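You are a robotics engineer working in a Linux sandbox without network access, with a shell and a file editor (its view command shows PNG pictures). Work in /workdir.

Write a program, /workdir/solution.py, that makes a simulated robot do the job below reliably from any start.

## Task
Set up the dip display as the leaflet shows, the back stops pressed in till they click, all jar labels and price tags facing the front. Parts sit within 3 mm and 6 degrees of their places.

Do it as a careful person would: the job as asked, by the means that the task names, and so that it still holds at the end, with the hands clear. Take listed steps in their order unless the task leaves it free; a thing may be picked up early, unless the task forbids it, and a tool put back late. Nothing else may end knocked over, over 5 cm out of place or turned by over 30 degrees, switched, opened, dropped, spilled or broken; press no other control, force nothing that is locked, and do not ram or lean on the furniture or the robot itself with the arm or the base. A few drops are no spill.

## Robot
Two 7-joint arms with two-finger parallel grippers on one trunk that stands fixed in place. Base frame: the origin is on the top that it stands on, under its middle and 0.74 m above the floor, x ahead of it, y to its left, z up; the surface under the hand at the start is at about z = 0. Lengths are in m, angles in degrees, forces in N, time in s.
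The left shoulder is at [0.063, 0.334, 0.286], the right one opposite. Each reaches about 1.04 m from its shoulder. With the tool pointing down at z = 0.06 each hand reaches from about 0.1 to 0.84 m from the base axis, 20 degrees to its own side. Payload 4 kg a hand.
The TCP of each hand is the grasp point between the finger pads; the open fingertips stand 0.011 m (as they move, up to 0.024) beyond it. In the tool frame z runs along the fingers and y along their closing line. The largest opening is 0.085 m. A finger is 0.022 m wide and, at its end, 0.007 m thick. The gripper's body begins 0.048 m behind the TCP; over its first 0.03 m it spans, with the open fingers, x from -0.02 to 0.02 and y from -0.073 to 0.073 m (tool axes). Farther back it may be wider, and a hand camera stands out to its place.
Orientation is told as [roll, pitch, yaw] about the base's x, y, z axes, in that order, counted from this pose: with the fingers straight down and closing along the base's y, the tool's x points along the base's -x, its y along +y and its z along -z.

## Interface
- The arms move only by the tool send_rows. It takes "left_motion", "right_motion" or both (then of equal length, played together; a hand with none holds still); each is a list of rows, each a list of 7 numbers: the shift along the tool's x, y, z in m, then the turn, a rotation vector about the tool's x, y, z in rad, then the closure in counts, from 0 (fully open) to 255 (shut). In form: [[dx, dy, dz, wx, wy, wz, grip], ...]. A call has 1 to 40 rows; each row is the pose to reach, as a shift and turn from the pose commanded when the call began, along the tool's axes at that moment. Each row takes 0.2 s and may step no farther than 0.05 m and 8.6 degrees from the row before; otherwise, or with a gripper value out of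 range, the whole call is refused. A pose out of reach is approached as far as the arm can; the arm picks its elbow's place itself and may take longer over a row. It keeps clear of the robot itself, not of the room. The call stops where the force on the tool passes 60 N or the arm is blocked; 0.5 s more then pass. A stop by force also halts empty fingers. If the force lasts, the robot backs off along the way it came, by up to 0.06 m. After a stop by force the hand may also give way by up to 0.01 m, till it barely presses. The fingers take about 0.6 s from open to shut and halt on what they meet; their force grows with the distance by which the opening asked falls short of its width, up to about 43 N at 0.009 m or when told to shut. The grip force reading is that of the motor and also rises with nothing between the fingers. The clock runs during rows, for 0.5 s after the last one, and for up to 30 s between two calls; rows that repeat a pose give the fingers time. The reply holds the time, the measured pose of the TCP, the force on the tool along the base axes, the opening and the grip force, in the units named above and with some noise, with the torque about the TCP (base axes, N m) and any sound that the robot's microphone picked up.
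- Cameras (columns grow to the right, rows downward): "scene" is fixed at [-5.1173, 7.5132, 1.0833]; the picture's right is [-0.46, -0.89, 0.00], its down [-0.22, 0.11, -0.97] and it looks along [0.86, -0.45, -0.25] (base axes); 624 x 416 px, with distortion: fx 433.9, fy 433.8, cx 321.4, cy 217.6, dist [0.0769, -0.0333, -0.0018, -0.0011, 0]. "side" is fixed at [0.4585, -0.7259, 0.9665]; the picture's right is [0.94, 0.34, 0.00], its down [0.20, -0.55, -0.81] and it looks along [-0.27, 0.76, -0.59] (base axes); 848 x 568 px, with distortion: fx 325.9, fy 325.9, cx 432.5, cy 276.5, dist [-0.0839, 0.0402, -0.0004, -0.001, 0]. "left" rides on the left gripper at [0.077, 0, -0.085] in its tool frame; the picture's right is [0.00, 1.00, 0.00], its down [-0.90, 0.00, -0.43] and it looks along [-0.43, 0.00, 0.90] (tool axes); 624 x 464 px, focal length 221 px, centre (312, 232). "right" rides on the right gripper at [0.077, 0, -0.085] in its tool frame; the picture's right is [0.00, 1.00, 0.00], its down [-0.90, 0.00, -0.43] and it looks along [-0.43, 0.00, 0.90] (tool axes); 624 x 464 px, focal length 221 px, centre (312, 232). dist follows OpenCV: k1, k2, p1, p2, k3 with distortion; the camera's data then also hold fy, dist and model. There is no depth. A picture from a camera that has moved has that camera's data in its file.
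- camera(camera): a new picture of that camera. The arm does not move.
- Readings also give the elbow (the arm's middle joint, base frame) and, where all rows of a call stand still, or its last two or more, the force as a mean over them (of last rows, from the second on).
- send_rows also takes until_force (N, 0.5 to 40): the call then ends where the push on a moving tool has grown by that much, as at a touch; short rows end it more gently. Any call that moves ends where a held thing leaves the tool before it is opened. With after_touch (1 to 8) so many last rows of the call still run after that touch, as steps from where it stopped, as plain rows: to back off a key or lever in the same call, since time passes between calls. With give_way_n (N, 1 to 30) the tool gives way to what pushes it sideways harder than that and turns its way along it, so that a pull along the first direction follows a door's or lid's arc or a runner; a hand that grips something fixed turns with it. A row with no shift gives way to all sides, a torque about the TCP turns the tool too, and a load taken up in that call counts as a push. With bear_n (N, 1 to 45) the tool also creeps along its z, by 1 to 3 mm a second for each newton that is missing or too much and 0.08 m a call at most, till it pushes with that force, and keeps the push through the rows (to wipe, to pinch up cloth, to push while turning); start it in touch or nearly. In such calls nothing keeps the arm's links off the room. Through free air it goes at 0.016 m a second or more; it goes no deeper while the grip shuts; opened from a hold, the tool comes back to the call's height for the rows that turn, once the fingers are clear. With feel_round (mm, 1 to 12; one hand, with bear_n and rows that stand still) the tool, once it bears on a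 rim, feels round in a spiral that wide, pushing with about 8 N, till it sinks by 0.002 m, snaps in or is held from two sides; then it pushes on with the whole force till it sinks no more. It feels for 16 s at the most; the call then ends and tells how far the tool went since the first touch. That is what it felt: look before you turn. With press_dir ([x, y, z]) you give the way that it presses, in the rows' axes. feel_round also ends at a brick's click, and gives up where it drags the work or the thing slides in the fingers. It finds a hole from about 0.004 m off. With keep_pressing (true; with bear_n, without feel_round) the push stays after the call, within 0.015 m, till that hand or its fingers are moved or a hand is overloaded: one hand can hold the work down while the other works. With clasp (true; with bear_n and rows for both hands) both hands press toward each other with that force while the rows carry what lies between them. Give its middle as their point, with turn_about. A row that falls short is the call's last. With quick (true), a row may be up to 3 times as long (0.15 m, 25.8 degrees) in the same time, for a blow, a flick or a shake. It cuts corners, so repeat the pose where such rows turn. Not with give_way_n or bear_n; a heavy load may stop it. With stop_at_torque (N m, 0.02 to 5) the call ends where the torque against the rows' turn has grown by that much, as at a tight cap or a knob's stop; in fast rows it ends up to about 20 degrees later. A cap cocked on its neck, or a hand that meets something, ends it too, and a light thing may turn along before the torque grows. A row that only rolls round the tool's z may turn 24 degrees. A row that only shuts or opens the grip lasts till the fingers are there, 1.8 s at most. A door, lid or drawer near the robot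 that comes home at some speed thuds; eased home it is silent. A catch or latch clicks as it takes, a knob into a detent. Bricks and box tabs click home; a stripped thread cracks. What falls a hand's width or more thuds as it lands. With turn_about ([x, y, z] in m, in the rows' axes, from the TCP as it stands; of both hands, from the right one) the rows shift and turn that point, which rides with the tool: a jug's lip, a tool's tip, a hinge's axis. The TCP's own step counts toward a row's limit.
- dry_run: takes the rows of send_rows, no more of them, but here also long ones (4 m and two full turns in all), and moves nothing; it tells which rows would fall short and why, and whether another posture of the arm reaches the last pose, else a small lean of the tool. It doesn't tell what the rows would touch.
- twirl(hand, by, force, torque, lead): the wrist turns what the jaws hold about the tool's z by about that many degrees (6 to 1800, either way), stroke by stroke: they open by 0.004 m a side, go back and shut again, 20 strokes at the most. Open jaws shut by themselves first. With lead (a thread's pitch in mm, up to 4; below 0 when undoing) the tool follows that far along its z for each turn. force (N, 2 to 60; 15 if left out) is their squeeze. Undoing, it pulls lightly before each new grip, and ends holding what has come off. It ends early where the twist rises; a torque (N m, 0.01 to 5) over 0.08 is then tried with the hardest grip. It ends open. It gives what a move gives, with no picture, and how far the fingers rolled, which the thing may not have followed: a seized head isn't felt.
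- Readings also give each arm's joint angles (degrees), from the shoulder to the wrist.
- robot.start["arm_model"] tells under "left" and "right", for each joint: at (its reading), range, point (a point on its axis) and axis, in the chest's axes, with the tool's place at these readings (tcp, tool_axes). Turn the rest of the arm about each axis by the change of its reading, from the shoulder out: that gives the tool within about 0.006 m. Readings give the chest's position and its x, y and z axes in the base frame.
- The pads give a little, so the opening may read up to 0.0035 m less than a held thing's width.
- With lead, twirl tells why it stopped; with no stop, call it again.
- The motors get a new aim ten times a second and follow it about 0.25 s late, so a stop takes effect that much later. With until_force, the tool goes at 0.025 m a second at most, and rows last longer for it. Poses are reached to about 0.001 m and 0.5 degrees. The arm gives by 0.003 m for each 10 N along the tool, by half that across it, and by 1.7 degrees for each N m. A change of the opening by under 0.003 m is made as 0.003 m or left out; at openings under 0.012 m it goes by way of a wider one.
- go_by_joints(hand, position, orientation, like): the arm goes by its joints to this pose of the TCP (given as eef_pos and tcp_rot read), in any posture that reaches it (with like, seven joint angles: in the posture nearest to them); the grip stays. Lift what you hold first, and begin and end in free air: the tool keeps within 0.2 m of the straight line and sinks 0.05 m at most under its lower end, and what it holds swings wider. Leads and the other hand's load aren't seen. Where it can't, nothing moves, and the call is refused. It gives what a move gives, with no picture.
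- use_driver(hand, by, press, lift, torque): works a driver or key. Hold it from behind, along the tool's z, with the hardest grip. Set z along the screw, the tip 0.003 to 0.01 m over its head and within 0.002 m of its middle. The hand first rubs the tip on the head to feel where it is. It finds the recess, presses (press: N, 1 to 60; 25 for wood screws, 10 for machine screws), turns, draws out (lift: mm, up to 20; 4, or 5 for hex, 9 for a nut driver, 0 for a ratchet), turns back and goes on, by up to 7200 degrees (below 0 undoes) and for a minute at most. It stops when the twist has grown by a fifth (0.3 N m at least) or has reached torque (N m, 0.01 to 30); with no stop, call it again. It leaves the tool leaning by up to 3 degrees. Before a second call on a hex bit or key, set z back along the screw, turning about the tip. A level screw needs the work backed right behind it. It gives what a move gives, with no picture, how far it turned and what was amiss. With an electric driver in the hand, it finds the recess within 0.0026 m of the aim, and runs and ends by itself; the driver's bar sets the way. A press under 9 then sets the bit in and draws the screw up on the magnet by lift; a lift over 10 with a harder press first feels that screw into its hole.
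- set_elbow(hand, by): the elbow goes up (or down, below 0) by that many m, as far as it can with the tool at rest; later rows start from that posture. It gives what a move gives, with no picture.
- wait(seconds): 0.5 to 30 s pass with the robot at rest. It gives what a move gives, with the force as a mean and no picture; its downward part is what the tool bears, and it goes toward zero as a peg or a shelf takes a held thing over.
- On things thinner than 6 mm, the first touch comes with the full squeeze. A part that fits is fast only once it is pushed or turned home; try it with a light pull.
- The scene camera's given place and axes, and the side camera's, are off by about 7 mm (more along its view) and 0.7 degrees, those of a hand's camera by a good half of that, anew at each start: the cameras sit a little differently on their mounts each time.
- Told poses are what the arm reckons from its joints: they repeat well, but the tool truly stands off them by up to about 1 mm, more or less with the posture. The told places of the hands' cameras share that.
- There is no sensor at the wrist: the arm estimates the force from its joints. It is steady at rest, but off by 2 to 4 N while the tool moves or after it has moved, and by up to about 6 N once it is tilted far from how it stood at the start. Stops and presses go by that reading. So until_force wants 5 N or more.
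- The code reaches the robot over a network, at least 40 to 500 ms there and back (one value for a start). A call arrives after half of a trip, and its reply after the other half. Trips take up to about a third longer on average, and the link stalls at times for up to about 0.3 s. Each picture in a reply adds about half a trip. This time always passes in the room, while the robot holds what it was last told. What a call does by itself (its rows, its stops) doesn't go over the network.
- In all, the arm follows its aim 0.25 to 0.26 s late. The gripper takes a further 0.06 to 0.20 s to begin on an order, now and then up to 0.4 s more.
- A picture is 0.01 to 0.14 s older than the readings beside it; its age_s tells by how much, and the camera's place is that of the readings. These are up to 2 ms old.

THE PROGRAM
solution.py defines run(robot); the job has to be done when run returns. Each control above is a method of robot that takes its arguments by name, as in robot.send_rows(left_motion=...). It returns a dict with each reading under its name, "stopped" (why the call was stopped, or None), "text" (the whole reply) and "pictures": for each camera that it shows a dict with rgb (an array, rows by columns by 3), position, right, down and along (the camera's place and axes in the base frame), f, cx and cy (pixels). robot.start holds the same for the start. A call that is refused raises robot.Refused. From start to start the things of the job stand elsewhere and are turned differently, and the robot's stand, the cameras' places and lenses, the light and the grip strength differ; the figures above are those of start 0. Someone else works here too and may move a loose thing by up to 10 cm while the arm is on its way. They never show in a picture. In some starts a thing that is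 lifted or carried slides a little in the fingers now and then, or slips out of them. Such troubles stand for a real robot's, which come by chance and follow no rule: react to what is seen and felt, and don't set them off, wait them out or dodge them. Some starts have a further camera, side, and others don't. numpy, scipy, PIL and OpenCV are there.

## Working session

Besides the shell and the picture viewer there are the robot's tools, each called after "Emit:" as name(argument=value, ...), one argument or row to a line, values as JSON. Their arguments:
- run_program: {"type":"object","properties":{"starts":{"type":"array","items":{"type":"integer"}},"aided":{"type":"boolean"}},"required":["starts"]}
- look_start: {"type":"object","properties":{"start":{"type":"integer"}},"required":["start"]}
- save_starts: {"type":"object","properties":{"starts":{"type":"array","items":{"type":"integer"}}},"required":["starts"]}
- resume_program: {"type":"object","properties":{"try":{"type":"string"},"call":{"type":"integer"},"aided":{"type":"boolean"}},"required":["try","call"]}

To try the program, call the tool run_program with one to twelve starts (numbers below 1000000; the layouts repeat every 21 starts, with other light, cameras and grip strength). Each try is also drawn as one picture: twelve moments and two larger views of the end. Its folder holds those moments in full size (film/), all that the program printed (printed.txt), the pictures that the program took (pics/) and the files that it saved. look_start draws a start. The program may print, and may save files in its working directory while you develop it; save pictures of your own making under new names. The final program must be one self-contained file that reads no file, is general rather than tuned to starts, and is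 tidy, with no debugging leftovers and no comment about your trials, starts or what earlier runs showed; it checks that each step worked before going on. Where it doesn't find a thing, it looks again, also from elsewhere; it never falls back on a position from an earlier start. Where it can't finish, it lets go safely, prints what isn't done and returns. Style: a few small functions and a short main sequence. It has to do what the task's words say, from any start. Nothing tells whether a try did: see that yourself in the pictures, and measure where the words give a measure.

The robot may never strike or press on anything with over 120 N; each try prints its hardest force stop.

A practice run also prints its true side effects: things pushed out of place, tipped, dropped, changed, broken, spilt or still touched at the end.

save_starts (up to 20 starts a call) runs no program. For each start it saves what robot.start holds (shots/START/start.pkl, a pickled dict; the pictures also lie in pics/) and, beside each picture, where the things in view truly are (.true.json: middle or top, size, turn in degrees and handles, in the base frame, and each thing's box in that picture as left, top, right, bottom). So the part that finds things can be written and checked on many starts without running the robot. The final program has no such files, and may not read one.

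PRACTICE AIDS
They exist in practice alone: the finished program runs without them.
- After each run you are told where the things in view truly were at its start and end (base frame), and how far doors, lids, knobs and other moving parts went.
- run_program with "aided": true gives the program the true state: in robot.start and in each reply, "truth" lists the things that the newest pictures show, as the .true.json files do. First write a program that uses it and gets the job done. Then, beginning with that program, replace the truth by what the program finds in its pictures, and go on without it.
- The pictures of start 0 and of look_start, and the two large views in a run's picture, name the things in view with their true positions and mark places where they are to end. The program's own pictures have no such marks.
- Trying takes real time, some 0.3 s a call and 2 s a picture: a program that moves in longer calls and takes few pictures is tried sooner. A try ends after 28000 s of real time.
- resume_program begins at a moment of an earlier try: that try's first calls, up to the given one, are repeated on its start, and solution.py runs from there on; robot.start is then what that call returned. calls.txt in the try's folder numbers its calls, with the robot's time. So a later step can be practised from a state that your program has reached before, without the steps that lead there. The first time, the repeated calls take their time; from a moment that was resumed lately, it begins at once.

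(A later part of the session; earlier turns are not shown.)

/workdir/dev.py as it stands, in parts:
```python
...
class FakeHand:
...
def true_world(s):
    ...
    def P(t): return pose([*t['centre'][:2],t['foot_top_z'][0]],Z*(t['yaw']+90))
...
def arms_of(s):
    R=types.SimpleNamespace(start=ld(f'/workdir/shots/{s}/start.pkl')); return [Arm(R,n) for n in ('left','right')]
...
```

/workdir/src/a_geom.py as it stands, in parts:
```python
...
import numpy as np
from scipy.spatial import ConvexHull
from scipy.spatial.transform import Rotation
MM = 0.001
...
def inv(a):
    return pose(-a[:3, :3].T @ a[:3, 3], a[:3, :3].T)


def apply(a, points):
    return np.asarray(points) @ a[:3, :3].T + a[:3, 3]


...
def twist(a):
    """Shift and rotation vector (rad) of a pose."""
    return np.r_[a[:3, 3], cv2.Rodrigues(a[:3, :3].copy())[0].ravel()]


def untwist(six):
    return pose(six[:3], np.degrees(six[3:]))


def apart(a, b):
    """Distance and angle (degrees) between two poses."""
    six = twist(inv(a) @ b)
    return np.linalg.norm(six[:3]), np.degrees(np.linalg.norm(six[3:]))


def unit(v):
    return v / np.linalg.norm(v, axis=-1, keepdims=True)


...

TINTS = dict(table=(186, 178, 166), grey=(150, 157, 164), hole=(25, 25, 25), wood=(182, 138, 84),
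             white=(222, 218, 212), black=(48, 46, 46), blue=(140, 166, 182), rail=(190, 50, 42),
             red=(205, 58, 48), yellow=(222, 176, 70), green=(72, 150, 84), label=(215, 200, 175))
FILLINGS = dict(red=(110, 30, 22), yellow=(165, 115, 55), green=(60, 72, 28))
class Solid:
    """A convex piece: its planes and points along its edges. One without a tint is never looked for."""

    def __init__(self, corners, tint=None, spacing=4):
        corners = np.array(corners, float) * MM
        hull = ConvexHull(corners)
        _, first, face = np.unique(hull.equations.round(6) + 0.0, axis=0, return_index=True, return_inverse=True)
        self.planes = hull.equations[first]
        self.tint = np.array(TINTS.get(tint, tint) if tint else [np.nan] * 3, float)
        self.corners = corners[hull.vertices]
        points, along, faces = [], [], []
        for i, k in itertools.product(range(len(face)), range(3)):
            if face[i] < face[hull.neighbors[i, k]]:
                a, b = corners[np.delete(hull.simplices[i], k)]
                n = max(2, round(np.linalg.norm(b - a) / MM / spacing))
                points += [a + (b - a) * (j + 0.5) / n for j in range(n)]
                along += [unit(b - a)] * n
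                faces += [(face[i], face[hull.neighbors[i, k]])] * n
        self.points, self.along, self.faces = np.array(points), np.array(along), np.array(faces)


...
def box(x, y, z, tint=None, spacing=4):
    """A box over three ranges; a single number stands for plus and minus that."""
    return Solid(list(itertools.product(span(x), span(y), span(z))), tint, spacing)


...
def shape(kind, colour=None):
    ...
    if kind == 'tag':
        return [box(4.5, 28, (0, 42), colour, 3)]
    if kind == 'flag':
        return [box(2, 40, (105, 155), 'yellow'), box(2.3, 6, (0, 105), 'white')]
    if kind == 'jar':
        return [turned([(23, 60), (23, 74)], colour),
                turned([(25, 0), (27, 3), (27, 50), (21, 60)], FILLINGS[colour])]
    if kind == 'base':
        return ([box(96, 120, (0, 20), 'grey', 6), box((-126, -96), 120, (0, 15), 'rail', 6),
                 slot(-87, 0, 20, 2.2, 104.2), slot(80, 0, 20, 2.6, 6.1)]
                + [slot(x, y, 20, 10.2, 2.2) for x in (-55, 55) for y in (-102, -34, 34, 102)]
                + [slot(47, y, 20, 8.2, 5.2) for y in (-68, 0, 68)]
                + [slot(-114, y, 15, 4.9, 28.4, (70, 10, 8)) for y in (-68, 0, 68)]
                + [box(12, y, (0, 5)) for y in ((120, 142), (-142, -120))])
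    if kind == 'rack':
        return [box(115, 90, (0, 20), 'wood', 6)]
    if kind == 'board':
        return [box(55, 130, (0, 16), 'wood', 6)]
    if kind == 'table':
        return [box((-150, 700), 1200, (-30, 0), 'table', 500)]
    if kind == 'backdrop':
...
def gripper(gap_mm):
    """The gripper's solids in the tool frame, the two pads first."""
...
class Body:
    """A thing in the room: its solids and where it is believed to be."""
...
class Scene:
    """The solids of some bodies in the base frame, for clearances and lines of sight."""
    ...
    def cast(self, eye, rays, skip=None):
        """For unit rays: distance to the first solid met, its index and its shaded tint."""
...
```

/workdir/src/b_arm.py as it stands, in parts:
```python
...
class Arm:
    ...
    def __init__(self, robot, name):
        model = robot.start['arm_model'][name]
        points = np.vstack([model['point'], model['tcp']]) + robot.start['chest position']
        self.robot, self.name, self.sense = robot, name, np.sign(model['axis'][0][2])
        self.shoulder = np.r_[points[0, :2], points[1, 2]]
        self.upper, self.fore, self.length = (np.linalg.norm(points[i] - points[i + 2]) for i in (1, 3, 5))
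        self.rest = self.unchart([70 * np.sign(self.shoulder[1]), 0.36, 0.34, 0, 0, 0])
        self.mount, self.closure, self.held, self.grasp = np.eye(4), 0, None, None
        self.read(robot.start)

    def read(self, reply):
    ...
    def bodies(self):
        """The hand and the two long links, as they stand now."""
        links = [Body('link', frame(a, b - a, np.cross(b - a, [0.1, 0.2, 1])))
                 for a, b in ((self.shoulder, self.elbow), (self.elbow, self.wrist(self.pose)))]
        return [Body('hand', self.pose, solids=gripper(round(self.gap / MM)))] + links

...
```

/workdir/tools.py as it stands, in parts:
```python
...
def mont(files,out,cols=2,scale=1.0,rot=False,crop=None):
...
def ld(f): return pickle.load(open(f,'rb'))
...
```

View /workdir/m1.png

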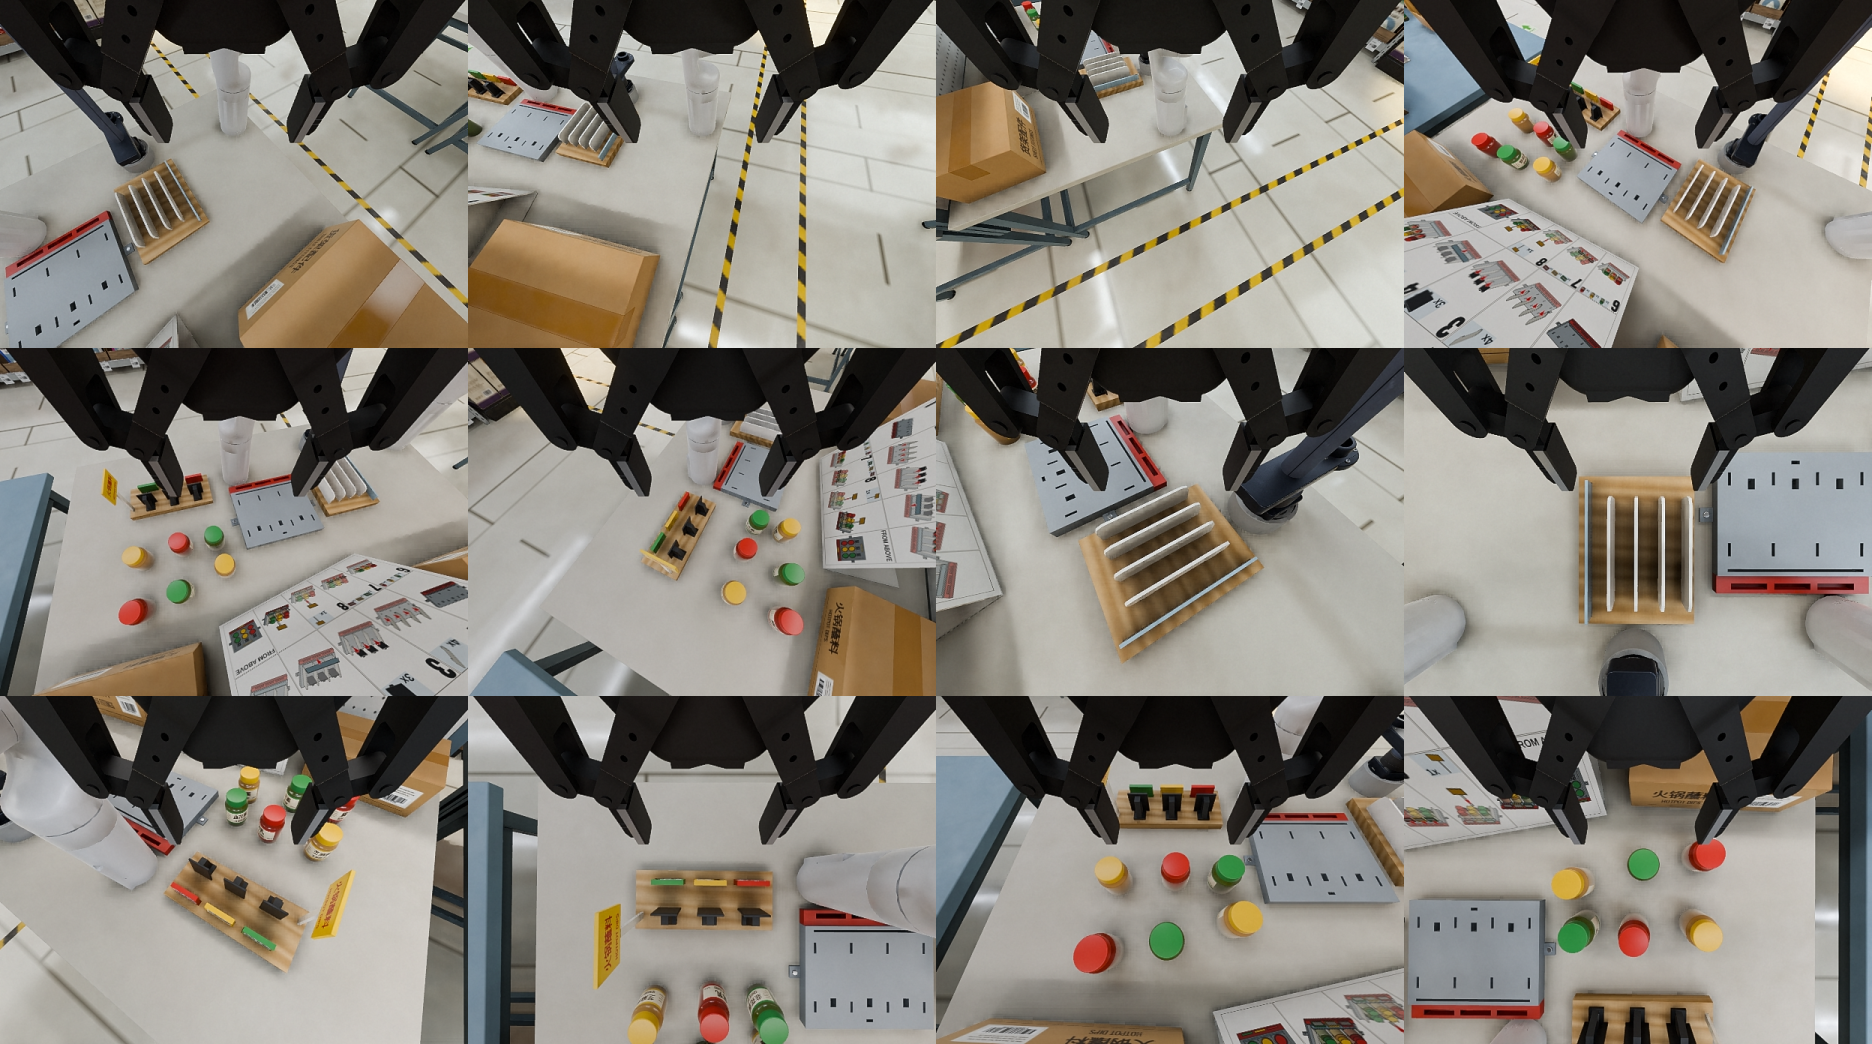

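```bash
cd /workdir && python - <<'EOF'
s=open('src/a_geom.py').read()
s=s.replace("from scipy.spatial import ConvexHull","from scipy.ndimage import maximum_filter\nfrom scipy.optimize import least_squares\nfrom scipy.spatial import ConvexHull")
s=s.replace('''    """A convex piece: its planes and points along its edges. One without a tint is never looked for."""

    def __init__(self, corners, tint=None, spacing=4):
        corners = np.array(corners, float) * MM
''','''    """A convex piece: its planes and points along its edges. One without a tint only blocks the view."""

    def __init__(self, corners, tint=None, spacing=4):
        corners = np.array(corners, float) * MM
        self.crisp = isinstance(tint, str) and tint != 'table'
''')
s=s.replace("""TINTS = dict(table=(186, 178, 166), grey=(150, 157, 164), hole=(25, 25, 25), wood=(182, 138, 84),
             white=(222, 218, 212), black=(48, 46, 46), blue=(140, 166, 182), rail=(190, 50, 42),
             red=(205, 58, 48), yellow=(222, 176, 70), green=(72, 150, 84), label=(215, 200, 175))""","""TINTS = dict(table=(186, 178, 166), grey=(150, 157, 164), hole=(25, 25, 25), wood=(182, 138, 84),
             white=(222, 218, 212), black=(48, 46, 46), blue=(140, 166, 182), rail=(190, 50, 42), groove=(70, 10, 8),
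             red=(205, 58, 48), yellow=(222, 176, 70), green=(72, 150, 84), label=(215, 200, 175))""")
s=s.replace("4.9, 28.4, (70, 10, 8))","4.9, 28.4, 'groove')").replace("box((-126, -96), 120","box((-125, -96), 120")
open('src/a_geom.py','w').write(s)
EOF
cat > src/c_see.py <<'EOF'


# ---------------------------------------------------------------- pictures

CELL = 0.004
TABLE = Body('table', pose())


def features(rgb):
    """Log colours in which hue counts for more than brightness."""
    logs = np.log(np.maximum(rgb, 0) + 20)
    return logs - 0.55 * logs.mean(-1, keepdims=True)


class View:
    """One picture of a hand's camera. `blockers` are the robot's parts as they stood then."""

    def __init__(self, picture, arm, blockers):
        axes = np.stack([picture['right'], picture['down'], picture['along']], 1)
        self.told = pose(picture['position'], Rotation.from_matrix(axes).as_matrix())
        self.arm, self.blockers, self.nudge = arm, blockers, np.eye(4)
        self.f, self.centre = picture['f'], np.array([picture['cx'], picture['cy']]) - 0.5
        self.rgb = cv2.GaussianBlur(picture['rgb'].astype(np.float32), (0, 0), 0.6)
        self.size = np.array(self.rgb.shape[1::-1])

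    @property
    def pose(self):
        return self.told @ self.arm.mount @ self.nudge

    def pixels(self, points):
        local = apply(inv(self.pose), points)
        return local[..., :2] / np.maximum(local[..., 2:], 1e-4) * self.f + self.centre

    def rays(self, pixels):
        flat = (pixels - self.centre) / self.f
        return unit(np.c_[flat, np.ones(len(flat))] @ self.pose[:3, :3].T)

    def inside(self, pixels, rim=3):
        return ((pixels > rim) & (pixels < self.size - 1 - rim)).all(-1)

    def colours(self, pixels):
        """The white-balanced colours at a grid of pixels."""
        grid = pixels.astype(np.float32)
        return self.arm.gain * cv2.remap(self.rgb, grid[..., 0], grid[..., 1], cv2.INTER_CUBIC,
                                         borderMode=cv2.BORDER_REPLICATE)

    @functools.cached_property
    def unblocked(self):
        grid = np.stack(np.meshgrid(*(np.arange(n // 8) * 8 + 3.5 for n in self.size)), -1)
        free = Scene(self.blockers).cast(self.pose[:3, 3], self.rays(grid.reshape(-1, 2)))[1] < 0
        return cv2.erode(free.reshape(grid.shape[:2]).astype(np.uint8), np.ones((2, 2))) > 0

    def shows(self, pixels):
        """Which pixels lie in the picture and are not hidden by the robot."""
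        cells = np.clip(pixels, 0, self.size - 1).astype(int) // 8
        return self.inside(pixels) & self.unblocked[cells[..., 1], cells[..., 0]]


def grid_over(low, high, step):
    xs, ys = (np.arange(a, b + step / 2, step) for a, b in zip(low, high))
    return np.stack(np.meshgrid(xs, ys, [0.], indexing='ij'), -1)[:, :, 0]


def white_balance(arm, views):
    """Scale the camera's colours so that the bare table between the arms has its known tint."""
    pixels = [v.pixels(grid_over((0.1, -0.3), (0.4, 0.3), 0.01)) for v in views]
    seen = np.vstack([v.colours(p)[v.shows(p)] for v, p in zip(views, pixels)])
    logs = features(seen)
    crowd = (np.linalg.norm(logs[:, None] - logs[::10], axis=2) < 0.04).sum(1)
    arm.gain = arm.gain * TINTS['table'] / np.median(seen[np.linalg.norm(logs - logs[crowd.argmax()], axis=1) < 0.08], 0)


def layers(bodies, ground):
    """Bodies seen from straight above: the height, colour features and places of each patch of one colour."""
    scene = Scene(bodies)
    places = grid_over(scene.low.min(0)[:2] - 0.01, scene.high.max(0)[:2] + 0.01, 0.001).reshape(-1, 3)
    rays = unit(places - Z * 100)
    depth, _, tints = Scene(bodies + [ground]).cast(Z * 100, rays)
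    keys = np.c_[((100 + depth * rays[:, 2]) / 0.005).round(), (tints / 25).round()]
    out = []
    for key in np.unique(keys[np.isfinite(keys).all(1)], axis=0):
        own = (keys == key).all(1)
        if own.sum() > 80:
            out.append((key[0] * 0.005, features(tints[own].mean(0)), places[own]))
    return out


def search(views, bodies, low, high, yaws, ground=TABLE):
    """Slide and turn bodies over a region; the (match, pose) of the best places, the best first."""
    grid, patches, maps = grid_over(low, high, CELL), layers(bodies, ground), {}
    for height in {p[0] for p in patches}:
        maps[height] = np.zeros((*grid.shape[:2], 5), np.float32)
        for view in views:
            pixels, sight = view.pixels(grid + Z * height), view.pose[:3, 3] - grid
            logs, weight = features(view.colours(pixels)), view.shows(pixels) * unit(sight)[..., 2] ** 4
            maps[height] += weight[..., None] * np.dstack([logs, (logs ** 2).sum(-1), np.ones(grid.shape[:2])])
    reach = int(max(np.linalg.norm(p[2], axis=1).max() for p in patches) / CELL) + 1
    bins = (np.arange(-reach, reach + 2) - 0.5) * CELL
    shares = np.array([len(p[2]) ** 0.5 for p in patches])
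    tints, matches = np.array([p[1] for p in patches]), []
    for yaw in yaws:
        kernels = [np.histogram2d(*apply(pose(turn=Z * yaw), p[2])[:, :2].T, (bins, bins))[0] / len(p[2]) for p in patches]
        sums = np.array([share / shares.sum() * cv2.filter2D(maps[p[0]], -1, k, borderType=cv2.BORDER_CONSTANT)
                         for p, k, share in zip(patches, kernels, shares)])
        count = sums[..., 4].sum(0) + 1e-4
        sums /= count[..., None]
        seen, wanted = sums[..., :3].sum(0), np.tensordot(sums[..., 4], tints, (0, 0))
        together = np.einsum('lxyc,lc->xy', sums[..., :3], tints) - (seen * wanted).sum(-1)
        spread = (sums[..., 3].sum(0) + np.tensordot(sums[..., 4], (tints ** 2).sum(1), (0, 0))
                  - (seen ** 2).sum(-1) - (wanted ** 2).sum(-1))
        matches.append(2 * together / (spread + 1e-3 + ((seen - wanted) ** 2).sum(-1)) * count / (count + 0.05))
    best, turn = np.max(matches, 0), np.argmax(matches, 0)
    peaks = np.argwhere((best == maximum_filter(best, 11)) & (best > 0.1))
    return sorted(((best[i, j], pose(grid[i, j], Z * yaws[turn[i, j]])) for i, j in peaks), key=lambda p: -p[0])[:6]


class Edges:
    """The edges that some bodies should show in a view, and where the picture has them."""

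    def __init__(self, view, bodies, others, reach):
        scene, eye = Scene(bodies + others + view.blockers), view.pose[:3, 3]
        rows = []
        for i, (solid, body) in enumerate(zip(scene.solids, scene.owners)):
            if solid.crisp and body in bodies:
                planes = scene.planes[i][solid.faces]
                front = planes[..., :3] @ eye + planes[..., 3] > 0
                sharp = (planes[:, 0, :3] * planes[:, 1, :3]).sum(1) < 0.8
                keep = front.any(1) & (sharp | ~front.all(1))
                rows.append(np.c_[apply(body.pose, solid.points), solid.along @ body.pose[:3, :3].T,
                                  np.full(len(keep), i)][keep])
        rows = np.vstack(rows)
        rows = rows[view.inside(view.pixels(rows[:, :3]), 5)]
        sight = rows[:, :3] - eye
        rows = rows[scene.cast(eye, unit(sight), rows[:, 6].astype(int))[0] > np.linalg.norm(sight, axis=1) - MM]
        pixels = view.pixels(rows[:, :3])
        across = unit((view.pixels(rows[:, :3] + rows[:, 3:6] * 1e-4) - pixels) @ [[0, 1], [-1, 0]] + 1e-12)
        sides = [scene.cast(eye, view.rays(pixels + s * across))[2] for s in (-1, 1, -3.5, 3.5)]
        step = sides[1] - sides[0]
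        keep = (np.linalg.norm(step, axis=1) > 35) & np.isfinite(sides[2] + sides[3]).all(1)
        self.view, self.points, self.across, self.expected = view, rows[keep, :3], across[keep], keep.sum()
        self.found, self.strong = pixels[keep], np.zeros(self.expected, bool)
        if self.expected:
            self.trace(step[keep], reach)

    def trace(self, step, reach):
        """Look across each edge for the expected step in colour, the nearer the better."""
        offsets = np.arange(-reach - 1, reach + 1.01, 0.5)
        colours = self.view.colours(self.found[:, None] + offsets[:, None] * self.across[:, None])
        slope = colours[:, 2:] - colours[:, :-2]
        rise = (slope * unit(step)[:, None]).sum(-1)
        rise -= 0.5 * np.linalg.norm(slope - rise[..., None] * unit(step)[:, None], axis=-1)
        peaked = (rise[:, 1:-1] >= rise[:, :-2]) & (rise[:, 1:-1] >= rise[:, 2:])
        size = np.linalg.norm(step, axis=1)
        worth = peaked * np.minimum(rise[:, 1:-1], 0.4 * size[:, None]) * (1 - 0.5 * (offsets[2:-2] / reach) ** 2)
        k, i = worth.argmax(1) + 1, np.arange(len(step))
        before, top, after = rise[i, k - 1], rise[i, k], rise[i, k + 1]
        offset = offsets[k + 1] + 0.25 * (before - after) / np.minimum(before - 2 * top + after, -1e-6)
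        self.strong = worth.max(1) > np.maximum(0.06 * size, 3)
        self.found = self.found + (self.strong * offset)[:, None] * self.across

    def misses(self, change=np.eye(4)):
        return ((self.view.pixels(apply(change, self.points)) - self.found) * self.across).sum(1)[self.strong]


def match(views, bodies, others):
    """The share of the bodies' edges that the views show in their places, and how many there should be."""
    edges = [Edges(v, bodies, others, 2) for v in views]
    expected = sum(e.expected for e in edges)
    return sum((np.abs(e.misses()) < 1).sum() for e in edges) / max(expected, 1), expected


def solve(residuals, spread):
    """The robust least-squares change, each part of it held back by its prior spread."""
    return spread * least_squares(lambda x: residuals(x * spread), np.zeros(len(spread)), loss='cauchy', max_nfev=12,
                                  xtol=1e-3, ftol=1e-3).x


def spreads(shift, turn):
    """Six prior spreads from mm and degrees, each one number or three."""
    return np.r_[np.ones(3) * shift * MM, np.radians(np.ones(3) * turn)] + 1e-7


def fit(views, bodies, others, spread, reaches=(5, 3, 2), axes=None):
    """Move bodies as one till their edges lie on those of the views. `spread` counts along `axes`."""
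    axes = pose(bodies[0].pose[:3, 3]) if axes is None else axes
    total = np.zeros(6)
    for reach in reaches:
        edges = [Edges(v, bodies, others, reach) for v in views]

        def change(six):
            return axes @ untwist(total + six) @ inv(untwist(total)) @ inv(axes)

        six = solve(lambda x: np.concatenate([e.misses(change(x)) / (0.25 * reach) for e in edges]
                                             + [0.6 * (total + x) / spread]), spread)
        for body in bodies:
            body.pose = change(six) @ body.pose
        total += six
    return match(views, bodies, others)


def register(view, bodies, others, reaches=(4, 2)):
    """Nudge a view's camera till the edges of fixed bodies lie on those of its picture."""
    spread = spreads(1, 0.25)
    for reach in reaches:
        edges, before = Edges(view, bodies, others, reach), twist(view.nudge)

        def residuals(six):
            view.nudge = untwist(before + six)
            return np.r_[edges.misses() / (0.25 * reach), (before + six) / spread]

        residuals(solve(residuals, spread))
    return match([view], bodies, others)


def calibrate(arm, views, base, others):
    """Find how the camera sits on the hand, and the base's place with it, from views of the base."""
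    spread = np.r_[spreads(4, 0.5), spreads((5, 5, 0), (0, 0, 2))]
    for reach in (9, 6, 4, 3, 2, 2):
        edges = [Edges(v, [base], others, reach) for v in views]
        mount, place = twist(arm.mount), base.pose

        def residuals(x):
            arm.mount, base.pose = untwist(mount + x[:6]), place @ untwist(x[6:])
            return np.concatenate([e.misses(base.pose @ inv(place)) / (0.25 * reach) for e in edges]
                                  + [np.r_[mount + x[:6], x[6:]] / spread])

        residuals(solve(residuals, spread))
    return match(views, [base], others)
EOF
sed -i 's/self.mount, self.closure, self.held, self.grasp = np.eye(4), 0, None, None/self.mount, self.gain = np.eye(4), np.ones(3, np.float32)\n        self.closure, self.held, self.grasp = 0, None, None/' src/b_arm.py
cat >> dev.py <<'EOF'
def rack_parts(): return [Body('rack',pose())]+[Body('divider',pose([0,y*MM,0.008])) for y in (-72,-36,0,36)]+[Body('fence',pose([0,0.072,0.006],Z*90))]
def board_parts(): return [Body('board',pose())]+[Body('stop',pose([0.03,y*MM,0.006])) for y in (85,10,-65)]+[Body('tag',pose([-0.035,y*MM,0.005]),c) for y,c in zip((85,10,-65),('red','yellow','green'))]+[Body('flag',pose([0.03,-0.115,0.005],Z*90))]
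def load_survey(f):
    k,V=ld(f); arms=arms_of(k); A={a.name:a for a in arms}; fr=[Body('trunk',pose())]+[Body('column',pose(a.shoulder)) for a in arms]; out=[]
    for d in V:
        v=View(d['pic'],A[d['arm']],fr+[Body('hand',d['pose'],solids=gripper(round(d['gap']/MM)))]); v.tag=d['tag']; out.append(v)
    return k,arms,out
def err(a,b):
    t=twist(inv(a)@b); return np.r_[t[:3]*1000,np.degrees(t[3:])].round(1)
def show(v,bodies,others,scale=2,reach=2):
    im=np.clip((v.rgb[...,::-1].clip(0,255)/255)**0.8*265,0,255).astype('u1'); im=cv2.resize(im,None,fx=scale,fy=scale,interpolation=cv2.INTER_CUBIC)
    e=Edges(v,bodies,others,reach); U=v.pixels(e.points); m=np.abs(((U-e.found)*e.across).sum(1))
    for u,s,d in zip(U,e.strong,m): cv2.circle(im,tuple((((u+0.5)*scale-0.5)*16).round().astype(int)),int(7*scale),(0,255,0) if s and d<1 else (255,0,255) if s else (0,0,255),-1,cv2.LINE_AA,4)
    return im
EOF
cat > t8.py <<'EOF'
from dev import *
import time
for f in sys.argv[1:]:
    k,arms,V=load_survey(f); W=true_world(k); g=lambda kind:[b for b in W if b.kind==kind]
    S=[v for v in V if v.tag=='survey']
    for a in arms: white_balance(a,[v for v in S if v.arm is a]); print(a.gain)
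    lo,hi=(0,-0.8),(0.56,0.8)
    for name,parts in (('base',[Body('base',pose())]),('rack',rack_parts()),('board',board_parts())):
        t=time.time(); P=search(S,parts,lo,hi,range(-48,49,6)); print(name,'%.1fs'%(time.time()-t),[round(float(p[0]),2) for p in P],err(g(name)[0].pose,P[0][1]))
    for c in FILLINGS:
        t=time.time(); P=search(S,[Body('jar',pose(),c)],lo,hi,[0]); print(c,'%.1fs'%(time.time()-t),[(round(float(p[0]),2),round(min(apart(p[1],b.pose)[0] for b in g('jar') if b.colour==c)*1000)) for p in P])
    base=g('base')[0]; truth_=base.pose.copy()
    for a in arms:
        base.pose=truth_@pose([0.004,-0.003,0],Z*2); t=time.time(); C=[v for v in V if v.tag=='cal' and v.arm is a]
        m=calibrate(a,C,base,[b for b in W if b is not base]); print(a.name,m,err(pose(),a.mount),err(truth_,base.pose),'%.1fs'%(time.time()-t))
        for v in C: m=register(v,[base],[b for b in W if b is not base]); print('   ',round(m[0],2),m[1],err(pose(),v.nudge),((v.pose@inv(v.told@a.mount)@base.pose)[:3,3]-base.pose[:3,3]).round(5)*1000)
    O=[]
    for name,kinds in (('rack',('rack','divider','fence')),('board',('board','stop','tag','flag'))):
        B=[b for b in W if b.kind in kinds]; p0=B[0].pose.copy(); vs=[v for v in V if v.tag==name]; o=[b for b in W if b not in B]
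        print(name,fit(vs,B,o,spreads((5,5,0),(0,0,3))),err(p0,B[0].pose))
        for b in B[1:]:
            p0=b.pose.copy(); print('  ',b,np.round(fit(vs,[b],[x for x in W if x is not b],spreads(2,2),(3,2),b.pose),2),err(p0,b.pose))
        O.append(show(vs[1],B,o,1.5))
    vs=[v for v in V if v.tag=='jars']
    for b in g('jar'):
        p0=b.pose.copy(); print('  ',b,np.round(fit(vs,[b],[x for x in W if x is not b],spreads((5,5,2),0)),2),(b.pose-p0)[:3,3].round(4)*1000)
    O+=[show(vs[0],g('jar'),[b for b in W if b.kind!='jar'],1.5),show(C[1],[base],[b for b in W if b is not base],1.5)]
    mont(O,'m1.png',2,rot=True)
EOF
export OMP_NUM_THREADS=1; python t8.py runs/009_start21/views.pkl runs/009_start39/views.pkl
```

```text
[1.2201 1.2126 1.2431]
[1.4711 1.4234 1.3471]
base 1.6s [0.69, 0.46, 0.3, 0.3, 0.29, 0.23] [-2.  0.  0.  0.  0.  0.]
rack 2.2s [0.38, 0.26, 0.22, 0.19, 0.18, 0.17] [ 3.4 -0.8  0.   0.   0.   0. ]
board 3.7s [0.47, 0.27, 0.26, 0.25, 0.25, 0.25] [-2.8  3.7  0.   0.   0.  -2. ]
red 0.3s [(0.56, 555), (0.52, 596), (0.48, 348), (0.47, 297), (0.46, 339), (0.45, 7)]
yellow 0.3s [(0.56, 483), (0.52, 520), (0.48, 401), (0.47, 5), (0.47, 261), (0.46, 297)]
green 0.3s [(0.56, 475), (0.52, 516), (0.48, 315), (0.47, 353), (0.46, 395), (0.45, 7)]
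left (np.float64(0.9134593993325918), np.int64(4495)) [ 0.2 -0.3 -5.5 -0.1  0.   0.2] [ 0.1 -0.5  0.  -0.  -0.  -0.1] 0.7s
    0.91 852 [-0.1  0.2  0.3  0.1 -0.  -0. ] [-0.   -0.23 -0.33]
    0.93 893 [-1.3  0.3  0.2  0.1  0.3  0.2] [ 0.02 -0.01 -0.14]
    0.93 894 [ 0.7 -0.3 -0.2 -0.1 -0.2 -0. ] [-0.01  0.04  0.18]
    0.91 936 [ 1.  -0.3  0.2 -0.  -0.2 -0.1] [ 0.05  0.16 -0.3 ]
    0.91 927 [ 0.7  0.8  0.4  0.2 -0.1 -0.1] [ 0.12  0.   -0.28]
right (np.float64(0.9274983670803396), np.int64(4593)) [ 2.4 -3.2 -7.2  0.3  0.2 -0.4] [ 0.7 -0.2 -0.  -0.  -0.   0.1] 0.7s
    0.95 940 [-0.3 -0.9 -0.3 -0.2  0.1  0. ] [ 0.05 -0.08  0.06]
    0.92 896 [ 0.4 -0.8 -0.  -0.2 -0.1 -0.1] [ 0.08 -0.02 -0.16]
    0.92 913 [ 0.8 -0.   0.4  0.  -0.2 -0.1] [-0.08 -0.1  -0.35]
    0.92 910 [-0.4 -0.2  0.2 -0.   0.1  0.1] [ 0.06  0.09 -0.2 ]
    0.93 937 [ 0.2  0.8  0.2  0.2 -0.  -0. ] [ 0.05  0.06 -0.08]
rack (np.float64(0.8851873884592505), np.int64(1681)) [ 1.6 -1.   0.   0.  -0.   0.3]
   divider [  0.89 296.  ] [ 0.9  1.5  2.4 -0.  -1.2  0.7]
   divider [  0.92 301.  ] [ 0.9  1.2  2.3  0.3 -1.6  0.6]
   divider [  0.98 319.  ] [ 0.3  0.7  1.1  0.5 -0.8  0.2]
   divider [  0.9 310. ] [ 0.   0.2  0.4  0.4 -0.1  0.1]
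   fence [  0.89 228.  ] [-0.3 -0.3  3.9 -2.4 -0.3 -0.1]
board (np.float64(0.7070186735350934), np.int64(1553)) [ 1.2  1.1  0.  -0.  -0.  -0.1]
   stop [  0.89 198.  ] [ 0.1  0.2  0.9 -0.1 -0.2  0. ]
   stop [  0.91 185.  ] [ 0.3 -0.4  0.9 -0.3 -0.4  0.3]
   stop [  0.91 170.  ] [ 0.4 -0.6  1.5 -0.8 -0.6  0.4]
   red tag [  0.82 130.  ] [-0.5  0.8 -2.4  1.1 -0.1  0.1]
   yellow tag [  0.83 133.  ] [-2.  -1.  -0.5 -0.8  2.3 -0.1]
   green tag [  0.83 135.  ] [ 1.2 -1.5 -3.  -1.7 -2.2  0.8]
   flag [  0.82 287.  ] [-4.7 -0.1 -0.7 -0.   1.9  0.2]
   green jar [  0.95 144.  ] [ 0.5  0.  -1.2]
   green jar [  0.94 142.  ] [ 0.5 -1.1 -0.9]
   red jar [  0.98 141.  ] [ 0.6 -0.7 -0.8]
   red jar [  0.94 148.  ] [ 0.3 -0.6 -1.6]
   yellow jar [  0.97 109.  ] [0.4 0.4 0.5]
   yellow jar [  0.97 110.  ] [ 0.4 -0.8 -0.7]
[1.0013 0.9679 0.9432]
[0.9991 0.9822 0.9607]
base 1.6s [0.7, 0.52, 0.34, 0.32, 0.31, 0.26] [-4.  2.  0.  0.  0.  0.]
rack 2.2s [0.28, 0.23, 0.2, 0.19, 0.17, 0.16] [0. 0. 0. 0. 0. 0.]
board 3.6s [0.53, 0.3, 0.29, 0.29, 0.26, 0.24] [2.9 6.5 0.  0.  0.  1. ]
red 0.3s [(0.61, 875), (0.5, 287), (0.47, 5), (0.46, 6), (0.43, 254), (0.41, 930)]
yellow 0.3s [(0.61, 800), (0.5, 323), (0.41, 860), (0.41, 6), (0.41, 7), (0.37, 357)]
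green 0.3s [(0.61, 786), (0.5, 248), (0.43, 5), (0.42, 5), (0.41, 843), (0.38, 1249)]
left (np.float64(0.9305708618029535), np.int64(4537)) [-3.4 -1.5 -3.   0.4  0.3 -0. ] [ 0.3 -0.   0.   0.  -0.   0. ] 0.7s
    0.93 864 [ 0.1  0.2 -0.1 -0.  -0.1 -0. ] [ 0.11 -0.18  0.19]
    0.92 894 [-0.1 -0.1  0.   0.   0.1  0. ] [-0.12 -0.03 -0.07]
    0.93 924 [-0.2  0.2  0.4  0.   0.   0. ] [-0.18  0.17 -0.33]
    0.94 938 [-0.  -0.3 -0.  -0.   0.  -0. ] [ 0.1  -0.07 -0.15]
    0.94 923 [-0.  -0.4  0.  -0.1 -0.  -0. ] [-0.03  0.08 -0.1 ]
right (np.float64(0.9228905045164133), np.int64(4539)) [ 1.9  1.7 -8.9  0.3  0.1  0.1] [-0.8  0.5  0.   0.   0.  -0.2] 0.7s
    0.9 931 [ 0.5 -0.3  0.   0.  -0.1 -0.1] [-0.07 -0.34 -0.13]
    0.91 832 [-0.6 -0.2 -0.4 -0.1  0.1  0. ] [0.11 0.4  0.17]
    0.92 940 [-0.1  0.1  0.1  0.   0.  -0. ] [-0.11 -0.02 -0.05]
    0.93 915 [-0.  -0.4  0.1 -0.1 -0.   0. ] [-0.1  -0.12 -0.15]
    0.94 917 [ 0.5  0.6 -0.3  0.1 -0.1 -0.1] [0.05 0.39 0.26]
rack (np.float64(0.8898756660746003), np.int64(1689)) [ 0.5  0.5 -0.   0.  -0.  -0.2]
   divider [  0.84 300.  ] [ 0.   0.5  0.3  0.3 -0.3  0.1]
   divider [  0.93 310.  ] [-0.   0.5  0.2  0.5 -0.2  0.1]
   divider [  0.98 310.  ] [-0.2  0.  -0.2  0.2  0.3 -0.1]
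   divider [  0.98 309.  ] [ 0.1 -0.1  0.   0.1 -0.3  0. ]
   fence [  0.92 236.  ] [ 0.4  0.2  0.6 -0.2 -0.8 -0. ]
board (np.float64(0.6789883268482491), np.int64(1542)) [-0.3  1.7  0.  -0.  -0.   0.2]
   stop [  0.89 180.  ] [ 0.1  0.4  0.5  1.7 -0.4 -0.2]
   stop [  0.97 186.  ] [-0.2 -0.   1.8  0.5 -0.2 -0.1]
   stop [  0.94 196.  ] [ 0.3 -0.1  1.5 -0.5 -0.7  0.7]
   red tag [  0.59 145.  ] [-0.6 -1.5  1.4 -0.6  0.2 -0.6]
   yellow tag [  0.85 141.  ] [-4.5 -3.1  6.8 -2.5  4.5 -0.7]
   green tag [  0.84 153.  ] [-1.3  1.5  0.8  0.8 -0.7  0.8]
   flag [  0.74 279.  ] [-2.2  1.5  2.3  0.2  1.5 -0.4]
   green jar [ 0.96 96.  ] [0.1 0.7 2. ]
   green jar [  0.94 148.  ] [-0.1  2.4 -2.7]
   red jar [  0.96 134.  ] [-0.5 -0.8 -3.9]
   red jar [  0.97 152.  ] [-1.1  1.3 -3.8]
   yellow jar [  0.98 108.  ] [ 0.4  1.6 -0.3]
   yellow jar [  0.89 109.  ] [ 0.8  2.1 -4.5]
```

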